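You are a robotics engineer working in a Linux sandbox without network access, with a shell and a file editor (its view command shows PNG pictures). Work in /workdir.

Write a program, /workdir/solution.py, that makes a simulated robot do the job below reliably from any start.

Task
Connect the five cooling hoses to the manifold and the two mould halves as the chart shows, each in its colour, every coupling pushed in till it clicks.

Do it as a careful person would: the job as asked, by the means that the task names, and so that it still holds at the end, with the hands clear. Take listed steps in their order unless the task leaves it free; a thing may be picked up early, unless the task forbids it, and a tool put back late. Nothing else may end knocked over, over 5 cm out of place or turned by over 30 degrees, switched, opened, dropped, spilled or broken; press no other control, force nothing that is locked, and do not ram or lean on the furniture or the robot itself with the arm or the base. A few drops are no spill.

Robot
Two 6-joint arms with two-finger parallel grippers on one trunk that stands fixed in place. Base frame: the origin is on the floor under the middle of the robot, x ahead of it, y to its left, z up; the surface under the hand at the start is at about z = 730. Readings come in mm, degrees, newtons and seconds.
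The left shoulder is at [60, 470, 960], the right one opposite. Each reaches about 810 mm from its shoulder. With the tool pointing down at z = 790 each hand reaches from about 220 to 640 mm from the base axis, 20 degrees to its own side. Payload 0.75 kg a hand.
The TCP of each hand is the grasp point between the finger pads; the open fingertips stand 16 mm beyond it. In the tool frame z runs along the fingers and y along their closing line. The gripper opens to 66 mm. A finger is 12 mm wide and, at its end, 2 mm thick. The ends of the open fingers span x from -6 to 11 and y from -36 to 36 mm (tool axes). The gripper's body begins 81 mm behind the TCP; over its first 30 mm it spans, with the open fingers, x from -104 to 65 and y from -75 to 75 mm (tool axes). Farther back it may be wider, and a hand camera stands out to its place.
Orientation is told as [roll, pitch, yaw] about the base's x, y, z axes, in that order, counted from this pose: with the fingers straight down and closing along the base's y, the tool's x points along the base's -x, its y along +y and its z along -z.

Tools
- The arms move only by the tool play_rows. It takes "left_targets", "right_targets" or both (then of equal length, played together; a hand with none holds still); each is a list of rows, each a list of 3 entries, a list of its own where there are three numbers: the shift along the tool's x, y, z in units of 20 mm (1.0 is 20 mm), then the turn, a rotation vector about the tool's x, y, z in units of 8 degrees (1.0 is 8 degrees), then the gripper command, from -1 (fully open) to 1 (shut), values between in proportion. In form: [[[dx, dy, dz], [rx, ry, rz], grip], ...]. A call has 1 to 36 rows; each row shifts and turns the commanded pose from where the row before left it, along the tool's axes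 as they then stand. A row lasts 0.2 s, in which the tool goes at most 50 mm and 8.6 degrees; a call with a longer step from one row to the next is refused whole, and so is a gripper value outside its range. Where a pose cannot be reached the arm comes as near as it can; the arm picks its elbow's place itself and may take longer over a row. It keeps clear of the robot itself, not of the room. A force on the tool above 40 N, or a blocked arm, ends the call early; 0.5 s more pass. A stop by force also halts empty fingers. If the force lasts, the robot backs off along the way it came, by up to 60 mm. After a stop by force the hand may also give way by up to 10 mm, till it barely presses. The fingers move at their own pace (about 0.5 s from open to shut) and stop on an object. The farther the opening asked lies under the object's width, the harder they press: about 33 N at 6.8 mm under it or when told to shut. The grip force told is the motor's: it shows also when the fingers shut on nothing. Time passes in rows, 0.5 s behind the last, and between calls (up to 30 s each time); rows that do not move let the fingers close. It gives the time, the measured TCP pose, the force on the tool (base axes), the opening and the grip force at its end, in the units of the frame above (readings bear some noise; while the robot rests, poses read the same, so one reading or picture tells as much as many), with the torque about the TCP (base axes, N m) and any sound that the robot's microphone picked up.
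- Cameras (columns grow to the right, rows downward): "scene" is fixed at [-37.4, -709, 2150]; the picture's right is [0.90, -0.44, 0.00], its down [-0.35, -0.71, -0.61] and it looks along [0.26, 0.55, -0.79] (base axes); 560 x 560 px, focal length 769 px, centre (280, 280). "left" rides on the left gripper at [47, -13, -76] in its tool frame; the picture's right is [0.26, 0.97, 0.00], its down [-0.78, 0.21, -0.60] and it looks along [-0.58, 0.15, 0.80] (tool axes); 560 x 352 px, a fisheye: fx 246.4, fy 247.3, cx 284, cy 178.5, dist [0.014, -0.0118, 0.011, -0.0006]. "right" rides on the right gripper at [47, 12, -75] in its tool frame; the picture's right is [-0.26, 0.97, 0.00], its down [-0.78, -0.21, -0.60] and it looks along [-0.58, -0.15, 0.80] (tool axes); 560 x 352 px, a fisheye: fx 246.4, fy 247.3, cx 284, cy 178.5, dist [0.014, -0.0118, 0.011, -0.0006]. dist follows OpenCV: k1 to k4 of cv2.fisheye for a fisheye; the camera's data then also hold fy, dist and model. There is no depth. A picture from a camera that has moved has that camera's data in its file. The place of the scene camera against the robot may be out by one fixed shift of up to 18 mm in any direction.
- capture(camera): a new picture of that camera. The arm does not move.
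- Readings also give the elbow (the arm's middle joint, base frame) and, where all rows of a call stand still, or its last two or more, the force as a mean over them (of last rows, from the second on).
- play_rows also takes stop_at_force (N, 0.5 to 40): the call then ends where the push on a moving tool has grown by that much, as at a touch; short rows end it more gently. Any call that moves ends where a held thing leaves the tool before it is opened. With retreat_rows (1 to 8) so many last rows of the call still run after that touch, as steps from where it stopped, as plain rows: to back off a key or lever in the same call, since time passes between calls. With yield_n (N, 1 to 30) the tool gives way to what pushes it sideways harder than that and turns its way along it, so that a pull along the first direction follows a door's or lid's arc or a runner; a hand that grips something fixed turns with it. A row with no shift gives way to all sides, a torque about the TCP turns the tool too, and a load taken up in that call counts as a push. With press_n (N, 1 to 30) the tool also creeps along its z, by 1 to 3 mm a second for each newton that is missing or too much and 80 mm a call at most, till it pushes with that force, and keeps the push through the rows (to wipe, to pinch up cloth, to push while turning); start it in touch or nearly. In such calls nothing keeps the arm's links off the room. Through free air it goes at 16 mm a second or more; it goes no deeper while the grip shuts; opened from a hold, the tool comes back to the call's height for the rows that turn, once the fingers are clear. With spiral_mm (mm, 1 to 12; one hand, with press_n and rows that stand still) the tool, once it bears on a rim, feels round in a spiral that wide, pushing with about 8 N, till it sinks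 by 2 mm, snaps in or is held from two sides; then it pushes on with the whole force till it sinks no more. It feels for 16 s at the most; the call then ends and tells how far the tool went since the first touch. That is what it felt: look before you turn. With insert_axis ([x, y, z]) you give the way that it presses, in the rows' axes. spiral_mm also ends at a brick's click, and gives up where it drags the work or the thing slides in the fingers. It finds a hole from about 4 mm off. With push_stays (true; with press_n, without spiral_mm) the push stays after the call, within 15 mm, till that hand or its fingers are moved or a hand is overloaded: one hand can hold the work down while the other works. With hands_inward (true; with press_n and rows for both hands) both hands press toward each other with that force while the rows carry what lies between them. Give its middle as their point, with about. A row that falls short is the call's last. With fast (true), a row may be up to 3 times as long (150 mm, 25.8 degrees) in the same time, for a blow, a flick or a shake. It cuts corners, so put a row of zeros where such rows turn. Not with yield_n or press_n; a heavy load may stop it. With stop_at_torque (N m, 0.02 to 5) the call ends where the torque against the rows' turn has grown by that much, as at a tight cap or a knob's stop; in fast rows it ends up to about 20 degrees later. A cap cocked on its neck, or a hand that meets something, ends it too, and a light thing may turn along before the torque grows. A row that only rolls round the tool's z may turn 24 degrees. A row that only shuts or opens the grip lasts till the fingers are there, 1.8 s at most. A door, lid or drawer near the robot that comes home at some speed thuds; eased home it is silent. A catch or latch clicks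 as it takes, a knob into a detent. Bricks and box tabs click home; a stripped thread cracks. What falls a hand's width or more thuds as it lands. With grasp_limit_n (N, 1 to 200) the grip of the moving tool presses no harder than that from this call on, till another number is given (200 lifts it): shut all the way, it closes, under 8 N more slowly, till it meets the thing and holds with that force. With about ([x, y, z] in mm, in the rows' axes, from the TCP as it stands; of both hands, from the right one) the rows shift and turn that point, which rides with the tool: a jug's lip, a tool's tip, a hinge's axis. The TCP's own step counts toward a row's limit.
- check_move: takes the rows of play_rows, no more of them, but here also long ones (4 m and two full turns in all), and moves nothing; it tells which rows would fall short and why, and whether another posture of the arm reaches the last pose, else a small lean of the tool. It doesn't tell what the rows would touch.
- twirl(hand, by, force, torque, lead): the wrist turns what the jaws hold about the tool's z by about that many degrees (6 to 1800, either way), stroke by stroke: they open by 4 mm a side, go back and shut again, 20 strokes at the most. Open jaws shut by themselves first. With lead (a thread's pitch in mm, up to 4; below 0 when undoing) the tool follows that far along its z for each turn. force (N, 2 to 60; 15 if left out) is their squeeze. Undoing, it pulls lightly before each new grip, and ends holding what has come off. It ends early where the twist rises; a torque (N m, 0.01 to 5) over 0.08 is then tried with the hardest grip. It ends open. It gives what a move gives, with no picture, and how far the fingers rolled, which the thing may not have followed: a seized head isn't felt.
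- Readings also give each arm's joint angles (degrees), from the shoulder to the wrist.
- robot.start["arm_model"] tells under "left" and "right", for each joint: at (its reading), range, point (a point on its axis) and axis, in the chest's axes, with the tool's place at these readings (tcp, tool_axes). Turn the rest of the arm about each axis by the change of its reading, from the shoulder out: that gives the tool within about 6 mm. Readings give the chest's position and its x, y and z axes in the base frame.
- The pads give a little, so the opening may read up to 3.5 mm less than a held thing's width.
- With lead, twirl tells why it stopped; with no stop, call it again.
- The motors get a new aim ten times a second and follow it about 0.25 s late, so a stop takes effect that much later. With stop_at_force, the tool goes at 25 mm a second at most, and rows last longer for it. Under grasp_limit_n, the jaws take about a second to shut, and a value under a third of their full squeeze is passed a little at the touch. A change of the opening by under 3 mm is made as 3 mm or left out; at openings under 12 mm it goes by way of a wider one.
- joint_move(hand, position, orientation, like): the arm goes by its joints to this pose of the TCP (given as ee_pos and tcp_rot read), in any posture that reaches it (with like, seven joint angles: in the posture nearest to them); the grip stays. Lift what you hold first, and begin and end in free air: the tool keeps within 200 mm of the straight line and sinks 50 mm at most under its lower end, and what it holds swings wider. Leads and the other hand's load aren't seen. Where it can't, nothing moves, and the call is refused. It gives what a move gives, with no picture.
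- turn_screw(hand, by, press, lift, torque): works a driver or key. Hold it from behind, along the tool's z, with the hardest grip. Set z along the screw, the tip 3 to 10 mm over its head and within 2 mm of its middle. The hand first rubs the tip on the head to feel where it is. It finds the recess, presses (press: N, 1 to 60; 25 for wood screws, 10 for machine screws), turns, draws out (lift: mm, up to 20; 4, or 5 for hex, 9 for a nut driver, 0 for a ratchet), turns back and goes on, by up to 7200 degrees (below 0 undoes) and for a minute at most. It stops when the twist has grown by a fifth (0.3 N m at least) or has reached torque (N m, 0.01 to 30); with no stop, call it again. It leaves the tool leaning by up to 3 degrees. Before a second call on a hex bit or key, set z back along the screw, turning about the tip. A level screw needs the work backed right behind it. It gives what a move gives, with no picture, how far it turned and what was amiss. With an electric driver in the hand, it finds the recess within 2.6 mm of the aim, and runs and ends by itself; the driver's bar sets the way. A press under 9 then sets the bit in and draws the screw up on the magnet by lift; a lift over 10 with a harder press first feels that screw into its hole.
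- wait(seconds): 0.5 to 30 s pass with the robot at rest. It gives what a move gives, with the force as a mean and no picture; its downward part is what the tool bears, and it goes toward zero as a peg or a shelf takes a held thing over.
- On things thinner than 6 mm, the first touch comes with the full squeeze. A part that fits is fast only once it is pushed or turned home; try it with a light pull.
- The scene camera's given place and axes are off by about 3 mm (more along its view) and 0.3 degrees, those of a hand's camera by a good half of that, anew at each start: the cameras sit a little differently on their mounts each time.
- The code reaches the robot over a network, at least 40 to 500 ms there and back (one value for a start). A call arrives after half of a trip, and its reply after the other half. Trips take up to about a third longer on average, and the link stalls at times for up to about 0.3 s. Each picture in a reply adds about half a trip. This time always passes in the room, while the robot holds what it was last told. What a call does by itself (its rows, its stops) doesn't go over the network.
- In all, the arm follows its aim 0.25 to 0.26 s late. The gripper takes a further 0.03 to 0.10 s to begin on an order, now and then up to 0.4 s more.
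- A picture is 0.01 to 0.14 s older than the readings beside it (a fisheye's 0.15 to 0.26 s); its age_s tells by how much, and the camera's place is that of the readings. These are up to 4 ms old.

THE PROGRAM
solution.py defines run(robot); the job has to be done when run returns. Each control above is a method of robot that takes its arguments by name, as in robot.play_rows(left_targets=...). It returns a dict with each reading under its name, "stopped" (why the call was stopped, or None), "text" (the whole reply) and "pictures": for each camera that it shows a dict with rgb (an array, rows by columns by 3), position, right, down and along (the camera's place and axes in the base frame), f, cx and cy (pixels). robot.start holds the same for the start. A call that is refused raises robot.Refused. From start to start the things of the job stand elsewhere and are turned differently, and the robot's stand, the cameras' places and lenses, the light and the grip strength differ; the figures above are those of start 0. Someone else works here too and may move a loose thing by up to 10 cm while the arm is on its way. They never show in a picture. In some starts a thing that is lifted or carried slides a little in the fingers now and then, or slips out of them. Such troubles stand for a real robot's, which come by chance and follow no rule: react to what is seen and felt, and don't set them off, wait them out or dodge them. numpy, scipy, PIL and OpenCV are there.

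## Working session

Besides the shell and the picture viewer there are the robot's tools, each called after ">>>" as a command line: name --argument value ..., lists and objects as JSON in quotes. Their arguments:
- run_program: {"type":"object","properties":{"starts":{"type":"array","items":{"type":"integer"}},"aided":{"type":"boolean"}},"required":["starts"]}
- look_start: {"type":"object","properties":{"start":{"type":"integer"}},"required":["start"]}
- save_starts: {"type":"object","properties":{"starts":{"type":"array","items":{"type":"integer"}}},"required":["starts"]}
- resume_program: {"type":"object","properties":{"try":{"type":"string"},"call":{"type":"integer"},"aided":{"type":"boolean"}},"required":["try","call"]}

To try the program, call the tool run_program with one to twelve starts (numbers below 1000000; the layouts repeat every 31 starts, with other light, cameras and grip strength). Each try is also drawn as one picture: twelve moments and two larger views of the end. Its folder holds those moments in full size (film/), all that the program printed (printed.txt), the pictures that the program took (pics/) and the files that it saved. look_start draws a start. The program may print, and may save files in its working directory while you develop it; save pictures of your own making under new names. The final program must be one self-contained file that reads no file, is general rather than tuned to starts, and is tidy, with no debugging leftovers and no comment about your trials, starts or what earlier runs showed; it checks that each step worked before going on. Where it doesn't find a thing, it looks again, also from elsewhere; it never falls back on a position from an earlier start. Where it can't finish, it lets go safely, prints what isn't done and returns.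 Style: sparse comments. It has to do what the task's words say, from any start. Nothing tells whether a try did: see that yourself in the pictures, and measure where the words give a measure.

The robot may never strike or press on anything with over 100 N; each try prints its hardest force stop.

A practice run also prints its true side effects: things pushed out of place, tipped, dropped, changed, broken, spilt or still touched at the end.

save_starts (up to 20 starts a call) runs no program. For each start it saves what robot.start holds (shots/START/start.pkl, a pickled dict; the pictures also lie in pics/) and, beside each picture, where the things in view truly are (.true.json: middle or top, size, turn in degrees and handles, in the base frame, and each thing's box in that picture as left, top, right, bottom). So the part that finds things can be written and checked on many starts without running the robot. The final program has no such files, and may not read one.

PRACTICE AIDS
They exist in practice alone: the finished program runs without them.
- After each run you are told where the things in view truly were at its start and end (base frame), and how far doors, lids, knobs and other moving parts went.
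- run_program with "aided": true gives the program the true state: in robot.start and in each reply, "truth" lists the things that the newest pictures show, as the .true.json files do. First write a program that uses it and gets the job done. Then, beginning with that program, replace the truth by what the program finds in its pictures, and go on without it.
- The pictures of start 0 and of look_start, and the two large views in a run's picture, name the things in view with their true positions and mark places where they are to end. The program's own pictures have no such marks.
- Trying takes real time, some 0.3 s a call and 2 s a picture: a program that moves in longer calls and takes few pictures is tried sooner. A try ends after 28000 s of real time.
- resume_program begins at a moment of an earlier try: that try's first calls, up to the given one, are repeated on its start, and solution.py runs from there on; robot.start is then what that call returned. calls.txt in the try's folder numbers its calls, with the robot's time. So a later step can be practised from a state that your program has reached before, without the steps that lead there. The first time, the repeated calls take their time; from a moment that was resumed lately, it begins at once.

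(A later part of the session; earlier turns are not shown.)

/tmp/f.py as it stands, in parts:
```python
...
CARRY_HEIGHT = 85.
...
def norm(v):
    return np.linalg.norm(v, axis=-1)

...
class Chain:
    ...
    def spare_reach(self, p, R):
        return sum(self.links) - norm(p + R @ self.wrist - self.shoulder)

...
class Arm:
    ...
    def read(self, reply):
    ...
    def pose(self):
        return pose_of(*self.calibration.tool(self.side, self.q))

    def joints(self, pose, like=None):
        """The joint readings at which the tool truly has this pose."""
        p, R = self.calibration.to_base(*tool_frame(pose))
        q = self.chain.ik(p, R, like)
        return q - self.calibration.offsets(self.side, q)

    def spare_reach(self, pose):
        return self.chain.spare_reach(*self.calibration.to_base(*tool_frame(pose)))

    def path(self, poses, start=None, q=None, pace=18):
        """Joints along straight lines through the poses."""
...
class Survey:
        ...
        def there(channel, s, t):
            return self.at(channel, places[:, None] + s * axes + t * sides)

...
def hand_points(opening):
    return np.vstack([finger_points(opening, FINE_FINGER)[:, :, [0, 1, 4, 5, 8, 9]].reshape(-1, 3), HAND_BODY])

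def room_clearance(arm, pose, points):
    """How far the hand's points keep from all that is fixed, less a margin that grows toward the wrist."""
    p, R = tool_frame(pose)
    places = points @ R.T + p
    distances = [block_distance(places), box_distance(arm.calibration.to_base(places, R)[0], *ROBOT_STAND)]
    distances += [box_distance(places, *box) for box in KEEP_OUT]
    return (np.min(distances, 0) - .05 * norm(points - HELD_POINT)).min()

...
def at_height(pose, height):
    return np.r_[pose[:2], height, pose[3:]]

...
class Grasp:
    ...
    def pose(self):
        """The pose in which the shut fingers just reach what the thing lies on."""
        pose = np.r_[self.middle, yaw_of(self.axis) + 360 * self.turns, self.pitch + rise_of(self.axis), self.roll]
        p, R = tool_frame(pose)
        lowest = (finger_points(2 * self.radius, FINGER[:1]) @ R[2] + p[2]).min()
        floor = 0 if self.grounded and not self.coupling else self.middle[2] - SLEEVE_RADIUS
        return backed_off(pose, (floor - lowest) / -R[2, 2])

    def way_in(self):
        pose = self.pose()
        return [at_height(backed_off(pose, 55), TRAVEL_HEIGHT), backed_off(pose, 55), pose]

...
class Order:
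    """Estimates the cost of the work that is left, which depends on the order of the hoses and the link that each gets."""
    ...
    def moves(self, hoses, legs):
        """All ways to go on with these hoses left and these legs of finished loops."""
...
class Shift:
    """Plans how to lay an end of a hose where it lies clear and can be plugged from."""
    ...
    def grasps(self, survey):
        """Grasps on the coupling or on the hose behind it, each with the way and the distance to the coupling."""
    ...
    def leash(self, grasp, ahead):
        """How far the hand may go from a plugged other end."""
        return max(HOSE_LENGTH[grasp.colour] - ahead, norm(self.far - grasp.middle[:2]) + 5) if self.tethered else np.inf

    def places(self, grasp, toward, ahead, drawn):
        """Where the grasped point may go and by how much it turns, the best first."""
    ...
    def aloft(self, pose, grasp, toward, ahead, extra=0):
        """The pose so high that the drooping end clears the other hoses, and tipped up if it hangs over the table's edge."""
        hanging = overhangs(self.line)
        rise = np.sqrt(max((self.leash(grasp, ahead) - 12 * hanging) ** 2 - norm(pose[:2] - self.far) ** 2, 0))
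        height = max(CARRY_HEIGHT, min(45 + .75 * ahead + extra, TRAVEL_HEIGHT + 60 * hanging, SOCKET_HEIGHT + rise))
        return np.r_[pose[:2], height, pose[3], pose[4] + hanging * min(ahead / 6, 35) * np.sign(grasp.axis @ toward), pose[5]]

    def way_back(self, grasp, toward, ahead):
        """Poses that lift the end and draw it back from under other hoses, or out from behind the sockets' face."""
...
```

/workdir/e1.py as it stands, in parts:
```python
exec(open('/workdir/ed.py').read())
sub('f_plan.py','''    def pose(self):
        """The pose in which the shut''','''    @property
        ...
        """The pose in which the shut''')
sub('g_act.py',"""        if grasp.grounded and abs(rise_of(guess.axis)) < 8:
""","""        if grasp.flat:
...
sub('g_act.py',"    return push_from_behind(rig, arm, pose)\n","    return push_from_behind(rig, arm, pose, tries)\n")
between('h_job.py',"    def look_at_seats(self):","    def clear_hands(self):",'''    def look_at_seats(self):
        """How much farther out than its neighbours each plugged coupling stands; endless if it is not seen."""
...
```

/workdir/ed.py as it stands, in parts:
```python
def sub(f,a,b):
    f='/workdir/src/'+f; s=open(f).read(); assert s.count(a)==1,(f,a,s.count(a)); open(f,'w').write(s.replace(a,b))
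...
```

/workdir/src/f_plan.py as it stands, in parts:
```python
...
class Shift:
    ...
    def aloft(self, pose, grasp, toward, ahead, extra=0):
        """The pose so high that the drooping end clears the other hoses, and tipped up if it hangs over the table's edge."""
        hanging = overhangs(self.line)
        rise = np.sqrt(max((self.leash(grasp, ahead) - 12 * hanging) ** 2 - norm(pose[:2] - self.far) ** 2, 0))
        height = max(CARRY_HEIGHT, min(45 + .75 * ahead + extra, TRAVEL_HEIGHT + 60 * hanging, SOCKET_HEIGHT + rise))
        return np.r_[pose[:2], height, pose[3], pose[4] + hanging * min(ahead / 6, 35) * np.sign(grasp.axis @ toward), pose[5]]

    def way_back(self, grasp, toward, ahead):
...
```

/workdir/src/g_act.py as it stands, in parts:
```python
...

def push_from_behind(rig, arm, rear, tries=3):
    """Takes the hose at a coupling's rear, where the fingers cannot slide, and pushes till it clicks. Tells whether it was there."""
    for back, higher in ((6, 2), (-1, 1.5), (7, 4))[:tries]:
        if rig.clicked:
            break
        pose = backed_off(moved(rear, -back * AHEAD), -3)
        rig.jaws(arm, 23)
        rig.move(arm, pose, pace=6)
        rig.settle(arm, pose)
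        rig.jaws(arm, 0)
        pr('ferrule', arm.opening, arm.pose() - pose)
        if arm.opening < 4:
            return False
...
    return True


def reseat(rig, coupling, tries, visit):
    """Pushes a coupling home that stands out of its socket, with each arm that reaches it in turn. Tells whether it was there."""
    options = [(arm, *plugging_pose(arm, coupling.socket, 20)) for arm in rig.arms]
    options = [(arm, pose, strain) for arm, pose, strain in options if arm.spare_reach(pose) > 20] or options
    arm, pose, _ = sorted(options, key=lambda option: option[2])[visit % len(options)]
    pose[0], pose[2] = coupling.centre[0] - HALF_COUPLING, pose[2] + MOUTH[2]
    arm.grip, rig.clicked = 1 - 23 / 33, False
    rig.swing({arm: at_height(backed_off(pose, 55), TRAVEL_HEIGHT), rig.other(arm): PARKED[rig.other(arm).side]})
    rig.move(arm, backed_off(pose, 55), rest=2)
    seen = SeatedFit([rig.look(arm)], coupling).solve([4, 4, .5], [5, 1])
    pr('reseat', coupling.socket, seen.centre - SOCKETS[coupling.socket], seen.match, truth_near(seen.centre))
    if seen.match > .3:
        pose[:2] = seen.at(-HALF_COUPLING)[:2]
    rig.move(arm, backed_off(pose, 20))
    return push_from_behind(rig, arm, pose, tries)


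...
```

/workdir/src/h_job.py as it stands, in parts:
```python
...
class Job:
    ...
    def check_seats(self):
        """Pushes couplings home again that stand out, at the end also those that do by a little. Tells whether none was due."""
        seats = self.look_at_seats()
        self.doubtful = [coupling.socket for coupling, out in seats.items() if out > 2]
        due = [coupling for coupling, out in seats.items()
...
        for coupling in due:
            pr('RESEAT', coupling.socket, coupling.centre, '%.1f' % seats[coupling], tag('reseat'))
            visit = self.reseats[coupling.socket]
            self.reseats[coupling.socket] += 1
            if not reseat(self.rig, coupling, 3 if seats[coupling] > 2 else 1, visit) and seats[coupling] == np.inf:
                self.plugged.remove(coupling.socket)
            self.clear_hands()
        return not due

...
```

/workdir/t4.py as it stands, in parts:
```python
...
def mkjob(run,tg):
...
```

View /workdir/v/a.png

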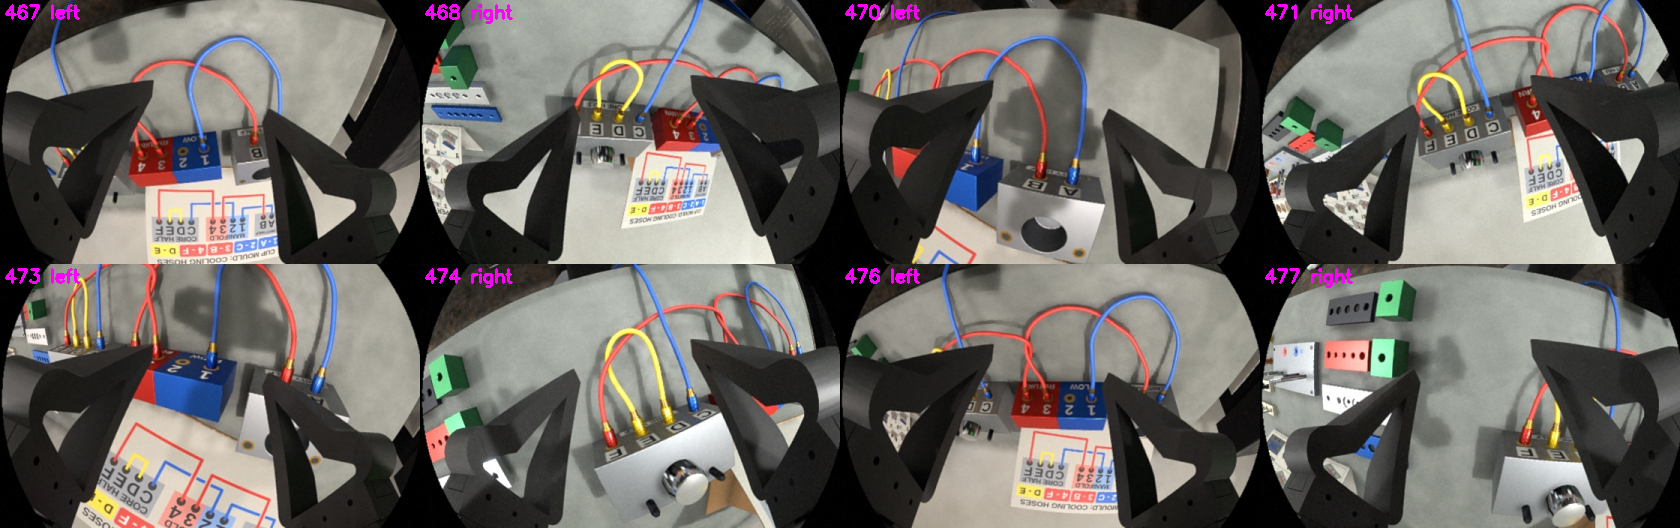

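```bash
cd /workdir && cat > t30.py <<'P'
exec(open('t4.py').read().split("if __name__=='__main__':\n  ims")[0])
job=mkjob('044_start118','10'); order=Order(job.hoses)
def why(arm,poses,opening=16):
    q=arm.joints(poses[0]); path=np.array([q]+arm.path(poses[1:],poses[0],q)); pts=hand_points(opening)
    m=np.degrees(np.minimum(path-arm.chain.limits[0],arm.chain.limits[1]-path).min(0))
    return 'reach %.0f limits %s step %.0f room %.0f'%(min(map(arm.spare_reach,poses)),m.round(),np.degrees(np.abs(np.diff(path,axis=0)).max()),min(room_clearance(arm,p,pts) for a,b in zip(poses,poses[1:]) for p in np.linspace(a,b,4)))
print(np.degrees(job.rig.arms[0].chain.limits))
for move in order.moves(order.unfinished,order.legs):
    sh=Shift(job.rig.arms,job.hoses,order.legs,move,[])
    for g,toward,ahead in sh.grasps(job.survey)[:10]:
        way=sh.way_back(g,toward,ahead); print(g.arm.side,g.pose(),way[1],why(g.arm,g.way_in()+way),sh.places(g,toward,ahead,way[1])[:2].tolist())
for arm in job.rig.arms:
  for pitch in (0,-15,-25):
    for yaw in (-60,-90): print(arm.side,pitch,yaw,why(arm,[np.array([-214,-367,60,0,10,0.]),np.array([-100,-270,165,yaw,pitch,0.]),np.array([-150,-230,30,yaw-10,10,0.])]))
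P
python3 t30.py; grep -h -A3 "SHIFT" runs/03[0-6]*/out.txt | grep SHIFT | awk '{print}' | cut -c1-200 | grep -E "\[ *-2[3-6]" | head -20
```

```text
  margins blue [36, 516]
   blue True C 0 m1.00 [-308.7 -242.8   95.1]
[[-174. -103.    3. -174. -104. -174.]
 [ 174.   69.  177.  174.  125.  174.]]
left [-213.9 -367.2   22.   177.5    2.     0. ] [-137.1 -370.6  183.7  177.5   55.     0. ] reach -83 limits [111.   2.  20. 133.  -4.  44.] step 14 room 25 [[-60.0, -190.0, -60.0], [-75.0, -190.0, -60.0]]
right [-213.9 -367.2   22.   177.5    2.     0. ] [-137.1 -370.6  183.7  177.5   55.     0. ] reach -73 limits [112.   2.  20. 127.  -1.  51.] step 14 room 25 [[-60.0, -190.0, -60.0], [-75.0, -190.0, -60.0]]
left [-213.7 -367.2   23.3   -2.5   18.     0. ] [-155.8 -369.7  167.8   -2.5  -35.     0. ] reach -38 limits [102.   6.  20. 149.   7.  95.] step 14 room 20 [[-60.0, -190.0, -60.0], [-75.0, -190.0, -60.0]]
right [-213.7 -367.2   23.3   -2.5   18.     0. ] [-155.8 -369.7  167.8   -2.5  -35.     0. ] reach -31 limits [102.   6.  20. 143.   9.  88.] step 11 room 20 [[-60.0, -190.0, -60.0], [-75.0, -190.0, -60.0]]
left [-194.5 -368.    28.4  178.8  -12.     0. ] [-131.  -369.4  164.3  178.8   35.     0. ] reach -52 limits [107.   5.  20. 149.   7.  45.] step 13 room 12 [[-75.0, -220.0, -60.0], [-90.0, -220.0, -75.0]]
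right [-194.5 -368.    28.4  178.8  -12.     0. ] [-131.  -369.4  164.3  178.8   35.     0. ] reach -49 limits [107.   6.  20. 144.   9.  50.] step 12 room 12 [[-75.0, -220.0, -60.0], [-90.0, -220.0, -75.0]]
left [-194.5 -368.    28.4   -1.2   12.     0. ] [-131.  -369.4  164.3   -1.2  -35.     0. ] reach -52 limits [107.   5.  20. 149.   7. 105.] step 13 room 51 [[-75.0, -220.0, -60.0], [-90.0, -220.0, -75.0]]
right [-194.5 -368.    28.4   -1.2   12.     0. ] [-131.  -369.4  164.3   -1.2  -35.     0. ] reach -49 limits [107.   6.  20. 144.   9. 100.] step 12 room 51 [[-75.0, -220.0, -60.0], [-90.0, -220.0, -75.0]]
left [-194.8 -368.    29.6   -1.2   32.     0. ] [-149.  -369.   147.2   -1.2  -15.     0. ] reach 1 limits [ 97.   7.  20. 129.  19.  77.] step 15 room 9 [[-75.0, -220.0, -60.0], [-105.0, -220.0, -75.0]]
right [-194.8 -368.    29.6   -1.2   32.     0. ] [-149.  -369.   147.2   -1.2  -15.     0. ] reach 1 limits [ 98.   8.  20. 134.  20.  73.] step 15 room 9 [[-75.0, -220.0, -60.0], [-105.0, -220.0, -75.0]]
left 0 -60 reach 73 limits [107.  27.  65. 161.  46. 104.] step 7 room 44
left 0 -90 reach 73 limits [107.  27.  65. 161.  46. 104.] step 7 room 44
left -15 -60 reach 23 limits [107.  20.  40. 161.  21. 104.] step 12 room 44
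left -15 -90 reach 35 limits [107.  24.  47. 161.  28. 104.] step 9 room 44
left -25 -60 reach -7 limits [107.   7.  20. 161.   3. 104.] step 15 room 44
left -25 -90 reach 11 limits [107.  13.  31. 155.  13. 104.] step 15 room 44
right 0 -60 reach -101 limits [107.  -3.  20. 165.  28.  38.] step 14 room 44
right 0 -90 reach -111 limits [107.  -3.  20. 165.  28.   9.] step 9 room 44
right -15 -60 reach -101 limits [107.  -3.  20. 159.  31.  38.] step 13 room 44
right -15 -90 reach -111 limits [107.  -3.  20. 164.  30.   9.] step 9 room 44
right -25 -60 reach -101 limits [107.  -3.  20. 149.  31.  38.] step 13 room 44
right -25 -90 reach -111 limits [107.  -3.  20. 157.  30.   9.] step 6 room 44
553 SHIFT blue 1 left False [-242.4 -258.5   19.  -127.8    8.   -13. ] 22.0 by [-182.7 -201.4   93.  -127.8] 93 to [-165.  -325.    30.  -112.8] cpu 180
1077 SHIFT red 4 left False [-232.6 -230.    95.2   99.1   42.1    0. ] 22.0 by [-218.2 -319.7  136.    99.1] 85 to [ -90.  -130.    30.    54.1] cpu 328
1125 SHIFT red 4 left False [-240.5 -239.4    9.1 -131.    24.   -13. ] 22.0 by [-240.  -270.6   85.  -131. ] 85 to [ -90. -130.   30. -131.] cpu 348
717 SHIFT blue 2 left True [-244.7  -42.4   12.5   94.9    0.4   26. ] 30.0 by [-220.7  -40.7   85.    94.9] 85 to [-165.   -10.    30.    94.9] cpu 193
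838 SHIFT blue 1 left True [-242.5 -338.7   10.6  -98.3    0.1  -26. ] 30.0 by [-218.7 -342.1   85.   -98.3] 85 to [-105.  -325.    30.   -98.3] cpu 214
572 SHIFT red 3 left False [-233.1  -54.2   20.8 -176.8    4.     0. ] 22.0 by [-154.4  -49.7  175.  -176.8] 175 to [-105.  -145.    30.  -116.8] cpu 131
572 SHIFT red 3 left False [-233.6  -54.2   22.2 -176.8    4.     0. ] 22.0 by [-154.9  -49.7  195.  -176.8] 192 to [-105.  -145.    30.  -116.8] cpu 9
572 SHIFT blue 2 left True [-232.8  -39.8    9.9   86.6    1.    13. ] 30.0 by [-220.5  -41.5   85.    86.6] 85 to [-135.    35.    30.    71.6] cpu 137
414 SHIFT red 3 left True [-257.6 -472.4   12.5 -108.9   21.7  -13. ] 30.0 by [-240.  -456.8   85.  -108.9] 85 to [-165.  -505.    30.   -93.9] cpu 121
```

```bash
cd /workdir && cat src/z_r2.py src/z_run.py && python3 - <<'P'
exec(open('/workdir/ed.py').read())
sub('f_plan.py','''        return np.r_[pose[:2], height, pose[3], pose[4] + hanging * min(ahead / 6, 35) * np.sign(grasp.axis @ toward), pose[5]]
''','''        tilt = hanging * min(ahead / 6, 35) * np.sign(grasp.axis @ toward)
        for share, lower_by in ((1, 0), (.6, 0), (.3, 0), (0, 0), (0, 30 * hanging)):
            raised = np.r_[pose[:2], max(height - lower_by, CARRY_HEIGHT), pose[3], pose[4] + share * tilt, pose[5]]
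            if grasp.arm.spare_reach(raised) > 20:
                break
        return raised
''')
sub('f_plan.py','''and tipped up if it hangs over the table's edge."""''','''and tipped up, within reach, if it hangs over the edge."""''')
g='g_act.py'
sub(g,'''def push_from_behind(rig, arm, rear, tries=3):
    """Takes the hose at a coupling's rear, where the fingers cannot slide, and pushes till it clicks. Tells whether it was there."""
    for back, higher in ((6, 2), (-1, 1.5), (7, 4))[:tries]:
''','''def push_from_behind(rig, arm, rear, latched=False):
    """Takes the hose at a coupling's rear, where the fingers cannot slide, and pushes it home. Tells whether it was there."""
    pushes = [(12, 0), (17, 0), *product((21, 25, 28), (0, 3, -3))]
    for back, higher in ((6, 2),) if latched else ((6, 2), (-1, 1.5), (7, 4)):
''')
sub(g,"[(12, 0), (17, 0), *product((21, 25, 28), (0, 3, -3))])\n    return","pushes[:3] if latched else pushes)\n    return")
sub(g,"def reseat(rig, coupling, tries, visit):","def reseat(rig, coupling, latched, visit):")
sub(g,"push_from_behind(rig, arm, pose, tries)","push_from_behind(rig, arm, pose, latched)")
sub('h_job.py',"3 if seats[coupling] > 2 else 1, visit)","seats[coupling] <= 2, visit)")
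sub('h_job.py',"out > .6 and","out > 1 and")
P
python3 t4.py 044_start118:10 044_start118:11 044_start118:12 044_start118:13; sed -n 455,470p runs/044_start118/calls.txt
```

```text
_enter, _push = Plugging.enter, push
def half(self, across):
    global push
    if len(self.rig.plugged) in (1, 7) and not STATE.get(len(self.rig.plugged)):
        push = lambda rig, arm, pose, force: _push(rig, arm, pose, min(force, 11))
        ok = _enter(self, across); push = _push
        if ok: STATE[len(self.rig.plugged)] = 1; self.rig.clicked = True; pr('LEFT HALF IN')
        return ok
    return _enter(self, across)
Plugging.enter = half
def run(robot):
    job = begin(robot); job.ROUNDS = 20
    try:
        pr('END', job.work(), sorted(job.plugged))
    except Exception: pr(traceback.format_exc())
    finally: save()
def run(robot):
    job = begin(robot); job.ROUNDS = 28
    try:
        job.work(); job.report(); pr('END', sorted(job.plugged), job.doubtful)
    except Exception: pr(traceback.format_exc())
    finally: save()
== 044_start118:10
  margins blue [36, 516]
   blue True C 0 m1.00 [-308.7 -242.8   95.1]
  option blue 1 2 -217 snags 0.0 cover 0.0 sequel 0.0 None
  option blue 1 2 -217 snags 0.0 cover 0.0 sequel 0.0 None
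  option blue 1 2 -217 snags 0.0 cover 0.0 sequel 0.0 None
None
time 1.2
== 044_start118:11
  margins blue [36, 516]
   blue True C 0 m1.00 [-311.9 -232.6   95.8]
  option blue 1 2 -217 snags 0.0 cover 0.0 sequel 0.0 None
  option blue 1 2 -217 snags 0.0 cover 0.0 sequel 0.0 None
  option blue 1 2 -217 snags 0.0 cover 0.0 sequel 0.0 None
None
time 1.4
== 044_start118:12
  margins blue [28, 516]
   blue True C 0 m1.00 [-311.5 -218.8   87.2]
  option blue 1 2 -216 snags 0.0 cover 0.0 sequel 0.0 None
  option blue 1 2 -216 snags 0.0 cover 0.0 sequel 0.0 None
  option blue 1 2 -216 snags 0.0 cover 0.0 sequel 0.0 None
None
time 1.6
== 044_start118:13
  margins blue [38, 516]
   blue True C 0 m1.00 [-309.6 -485.7  111.1]
  option blue 1 2 -213 snags 0.0 cover 0.0 sequel 0.0 None
  option blue 1 2 -213 snags 0.0 cover 0.0 sequel 0.0 None
  option blue 1 2 -213 snags 0.0 cover 0.0 sequel 0.0 None
None
time 1.2
455 727.0 s play_rows
456 728.0 s play_rows
457 729.6 s play_rows
458 731.8 s play_rows
459 734.0 s play_rows
460 736.1 s play_rows
461 738.3 s play_rows
462 740.5 s play_rows
463 741.7 s play_rows
464 742.7 s play_rows
465 745.6 s play_rows
466 749.2 s play_rows
467 749.3 s capture
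468 749.5 s capture
469 752.2 s play_rows
470 752.2 s capture
```

```bash
cd /workdir && cat > t30.py <<'P'
exec(open('t4.py').read().split("if __name__=='__main__':\n  ims")[0])
job=mkjob(*sys.argv[1].split(':')); order=Order(job.hoses)
def why(arm,poses,opening=16):
    q=arm.joints(poses[0]); path=np.array([q]+arm.path(poses[1:],poses[0],q)); pts=hand_points(opening)
    m=np.degrees(np.minimum(path-arm.chain.limits[0],arm.chain.limits[1]-path).min(0))
    return 'reach %.0f limits %s step %.0f room %.0f'%(min(map(arm.spare_reach,poses)),m.round(),np.degrees(np.abs(np.diff(path,axis=0)).max()),min(room_clearance(arm,p,pts) for a,b in zip(poses,poses[1:]) for p in np.linspace(a,b,4)))
for move in order.moves(order.unfinished,order.legs):
    sh=Shift(job.rig.arms,job.hoses,order.legs,move,[])
    for g,toward,ahead in sh.grasps(job.survey)[:6]:
        lifted,drawn=sh.way_back(g,toward,ahead); print(g.arm.side,g.pose(),lifted,drawn,why(g.arm,g.way_in()+[lifted,drawn]),sh.leash(g,ahead),[round(norm(p[:2]-sh.far)) for p in (lifted,drawn)])
        for place in sh.places(g,toward,ahead,drawn)[:4]:
            down = np.r_[place[:2], 30, lifted[3] + place[2], g.pitch, 0]
            way = [lifted, drawn, sh.aloft(down, g, toward, ahead), at_height(down, CARRY_HEIGHT), down]
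            print('     ',way[2],why(g.arm,g.way_in()+way),round(norm(down[:2]-sh.far)))
P
python3 t30.py 044_start118:10
```

```text
  margins blue [36, 516]
   blue True C 0 m1.00 [-308.7 -242.8   95.1]
left [-213.9 -367.2   22.   177.5    2.     0. ] [-212.  -367.3   77.   177.5    2.     0. ] [-137.1 -370.6  153.7  177.5   20.     0. ] reach -20 limits [111.   6.  20. 161.  15.  43.] step 13 room 25 182.870914833158 [176, 101]
      [ -60.  -190.    85.   117.5   20.     0. ] reach -20 limits [111.   5.  20. 161.  12. -30.] step 13 room -10 180
      [ -75.  -190.    85.   117.5   30.5    0. ] reach -20 limits [111.   2.  20. 161.   7. -29.] step 13 room 3 182
      [ -90.  -205.    85.   117.5   30.5    0. ] reach -20 limits [111.   2.  20. 161.   7. -27.] step 13 room 16 172
      [ -75.  -205.    85.   117.5   20.     0. ] reach -20 limits [111.   5.  20. 161.  12. -28.] step 13 room 3 168
right [-213.9 -367.2   22.   177.5    2.     0. ] [-212.  -367.3   77.   177.5    2.     0. ] [-137.1 -370.6  153.7  177.5   20.     0. ] reach -14 limits [112.   7.  20. 156.  17.  50.] step 15 room 25 182.870914833158 [176, 101]
      [ -60.  -190.    85.   117.5   20.     0. ] reach -121 limits [112.  -4.  20. 153.  17.  50.] step 15 room -10 180
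      [ -75.  -190.    85.   117.5   20.     0. ] reach -112 limits [112.  -4.  20. 153.  17.  50.] step 15 room 3 182
      [ -90.  -205.    85.   117.5   20.     0. ] reach -91 limits [112.  -4.  20. 153.  17.  50.] step 15 room 16 172
      [ -75.  -205.    85.   117.5   20.     0. ] reach -100 limits [112.  -4.  20. 153.  17.  50.] step 15 room 3 168
left [-213.7 -367.2   23.3   -2.5   18.     0. ] [-230.7 -366.4   75.7   -2.5   18.     0. ] [-155.8 -369.7  167.8   -2.5    0.     0. ] reach 29 limits [102.  23.  44. 149.  37.  95.] step 8 room 20 182.870914833158 [195, 120]
      [ -60.  -190.    85.   -62.5  -21.     0. ] reach 29 limits [102.  18.  44. 149.  31.  95.] step 8 room 18 180
      [ -75.  -190.    85.   -62.5  -21.     0. ] reach 29 limits [102.  20.  44. 149.  33.  95.] step 8 room 20 182
      [ -90.  -205.    85.   -62.5  -21.     0. ] reach 29 limits [102.  21.  44. 149.  33.  95.] step 8 room 20 172
      [ -75.  -205.    85.   -62.5  -21.     0. ] reach 29 limits [102.  18.  44. 149.  31.  95.] step 8 room 20 168
right [-213.7 -367.2   23.3   -2.5   18.     0. ] [-230.7 -366.4   75.7   -2.5   18.     0. ] [-155.8 -369.7  167.8   -2.5    0.     0. ] reach 29 limits [102.  23.  44. 154.  37.  88.] step 7 room 20 182.870914833158 [195, 120]
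      [ -60.  -190.    85.   -62.5    0.     0. ] reach -157 limits [102.  -3.  20. 154.  27.  52.] step 14 room 18 180
      [ -75.  -190.    85.   -62.5    0.     0. ] reach -149 limits [102.  -3.  20. 154.  27.  51.] step 15 room 20 182
      [ -90.  -205.    85.   -62.5    0.     0. ] reach -129 limits [102.  -3.  20. 154.  28.  51.] step 11 room 20 172
      [ -75.  -205.    85.   -62.5    0.     0. ] reach -136 limits [102.  -3.  20. 154.  28.  52.] step 13 room 20 168
left [-194.5 -368.    28.4  178.8  -12.     0. ] [-205.9 -367.8   82.2  178.8  -12.     0. ] [-131.  -369.4  134.3  178.8    0.     0. ] reach 24 limits [107.  18.  41. 158.  39.  46.] step 8 room 12 163.68032672871786 [170, 95]
      [ -75.  -220.    85.   118.8   21.     0. ] reach 24 limits [107.  15.  41. 158.  29. -29.] step 8 room 12 153
      [ -90.  -220.    85.   103.8   21.     0. ] reach 24 limits [107.  18.  41. 158.  33. -43.] step 8 room 12 158
      [-105.  -220.    85.   103.8   35.     0. ] reach 24 limits [107.   8.  35. 156.  15. -42.] step 8 room 12 163
      [ -75.  -220.    85.   103.8   21.     0. ] reach 24 limits [107.  17.  41. 158.  31. -44.] step 8 room 12 153
right [-194.5 -368.    28.4  178.8  -12.     0. ] [-205.9 -367.8   82.2  178.8  -12.     0. ] [-131.  -369.4  134.3  178.8    0.     0. ] reach 23 limits [107.  18.  41. 162.  39.  51.] step 8 room 12 163.68032672871786 [170, 95]
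      [ -75.  -220.    85.   118.8    0.     0. ] reach -124 limits [107.  -3.  20. 162.  30.  51.] step 12 room 12 153
      [ -90.  -220.    85.   103.8    0.     0. ] reach -116 limits [107.  -3.  20. 162.  30.  51.] step 9 room 12 158
      [-105.  -220.    85.   103.8    0.     0. ] reach -108 limits [107.  -3.  20. 162.  30.  51.] step 8 room 12 163
      [ -75.  -220.    85.   103.8    0.     0. ] reach -124 limits [107.  -3.  20. 162.  30.  51.] step 10 room 12 153
```

```bash
cd /workdir; cmp solution.py old/final_1220.py && echo same; diff -r src old/src_1220; wc -l src/*.py solution.py
```

```text
same
diff -r src/f_plan.py old/src_1220/f_plan.py
366c366
<         """The pose so high that the drooping end clears the other hoses, and tipped up, within reach, if it hangs over the edge."""
---
>         """The pose so high that the drooping end clears the other hoses, and tipped up if it hangs over the table's edge."""
370,375c370
<         tilt = hanging * min(ahead / 6, 35) * np.sign(grasp.axis @ toward)
<         for share, lower_by in ((1, 0), (.6, 0), (.3, 0), (0, 0), (0, 30 * hanging)):
<             raised = np.r_[pose[:2], max(height - lower_by, CARRY_HEIGHT), pose[3], pose[4] + share * tilt, pose[5]]
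<             if grasp.arm.spare_reach(raised) > 20:
<                 break
<         return raised
---
>         return np.r_[pose[:2], height, pose[3], pose[4] + hanging * min(ahead / 6, 35) * np.sign(grasp.axis @ toward), pose[5]]
diff -r src/g_act.py old/src_1220/g_act.py
138,141c138,140
< def push_from_behind(rig, arm, rear, latched=False):
<     """Takes the hose at a coupling's rear, where the fingers cannot slide, and pushes it home. Tells whether it was there."""
<     pushes = [(12, 0), (17, 0), *product((21, 25, 28), (0, 3, -3))]
<     for back, higher in ((6, 2),) if latched else ((6, 2), (-1, 1.5), (7, 4)):
---
> def push_from_behind(rig, arm, rear, tries=3):
>     """Takes the hose at a coupling's rear, where the fingers cannot slide, and pushes till it clicks. Tells whether it was there."""
>     for back, higher in ((6, 2), (-1, 1.5), (7, 4))[:tries]:
152c151
<         push_home(rig, arm, moved(pose, (15 + back, 0, higher)), pushes[:3] if latched else pushes)
---
>         push_home(rig, arm, moved(pose, (15 + back, 0, higher)), [(12, 0), (17, 0), *product((21, 25, 28), (0, 3, -3))])
156c155
< def reseat(rig, coupling, latched, visit):
---
> def reseat(rig, coupling, tries, visit):
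170c169
<     return push_from_behind(rig, arm, pose, latched)
---
>     return push_from_behind(rig, arm, pose, tries)
diff -r src/h_job.py old/src_1220/h_job.py
118c118
<                if self.reseats[coupling.socket] < (4 if out > 2 else out > 1 and self.all_plugged())]
---
>                if self.reseats[coupling.socket] < (4 if out > 2 else out > .6 and self.all_plugged())]
123c123
<             if not reseat(self.rig, coupling, seats[coupling] <= 2, visit) and seats[coupling] == np.inf:
---
>             if not reseat(self.rig, coupling, 3 if seats[coupling] > 2 else 1, visit) and seats[coupling] == np.inf:
Only in src: z_s5.py
Only in src: z_s6.py
   206 src/a_geo.py
   119 src/b_view.py
   125 src/c_cal.py
   153 src/d_arm.py
   351 src/e_see.py
   406 src/f_plan.py
   293 src/g_act.py
   166 src/h_job.py
    62 src/y_log.py
     6 src/z_4.py
    27 src/z_c1.py
    34 src/z_e1.py
    23 src/z_e2.py
    31 src/z_e3.py
    36 src/z_e4.py
    26 src/z_e5.py
     6 src/z_final.py
    12 src/z_h.py
    16 src/z_r2.py
     6 src/z_run.py
    11 src/z_s1.py
    34 src/z_s2.py
    25 src/z_s3.py
     8 src/z_s4.py
    27 src/z_s5.py
    29 src/z_s6.py
    15 src/z_t1.py
    25 src/z_t2.py
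  1798 solution.py
  4076 total
```

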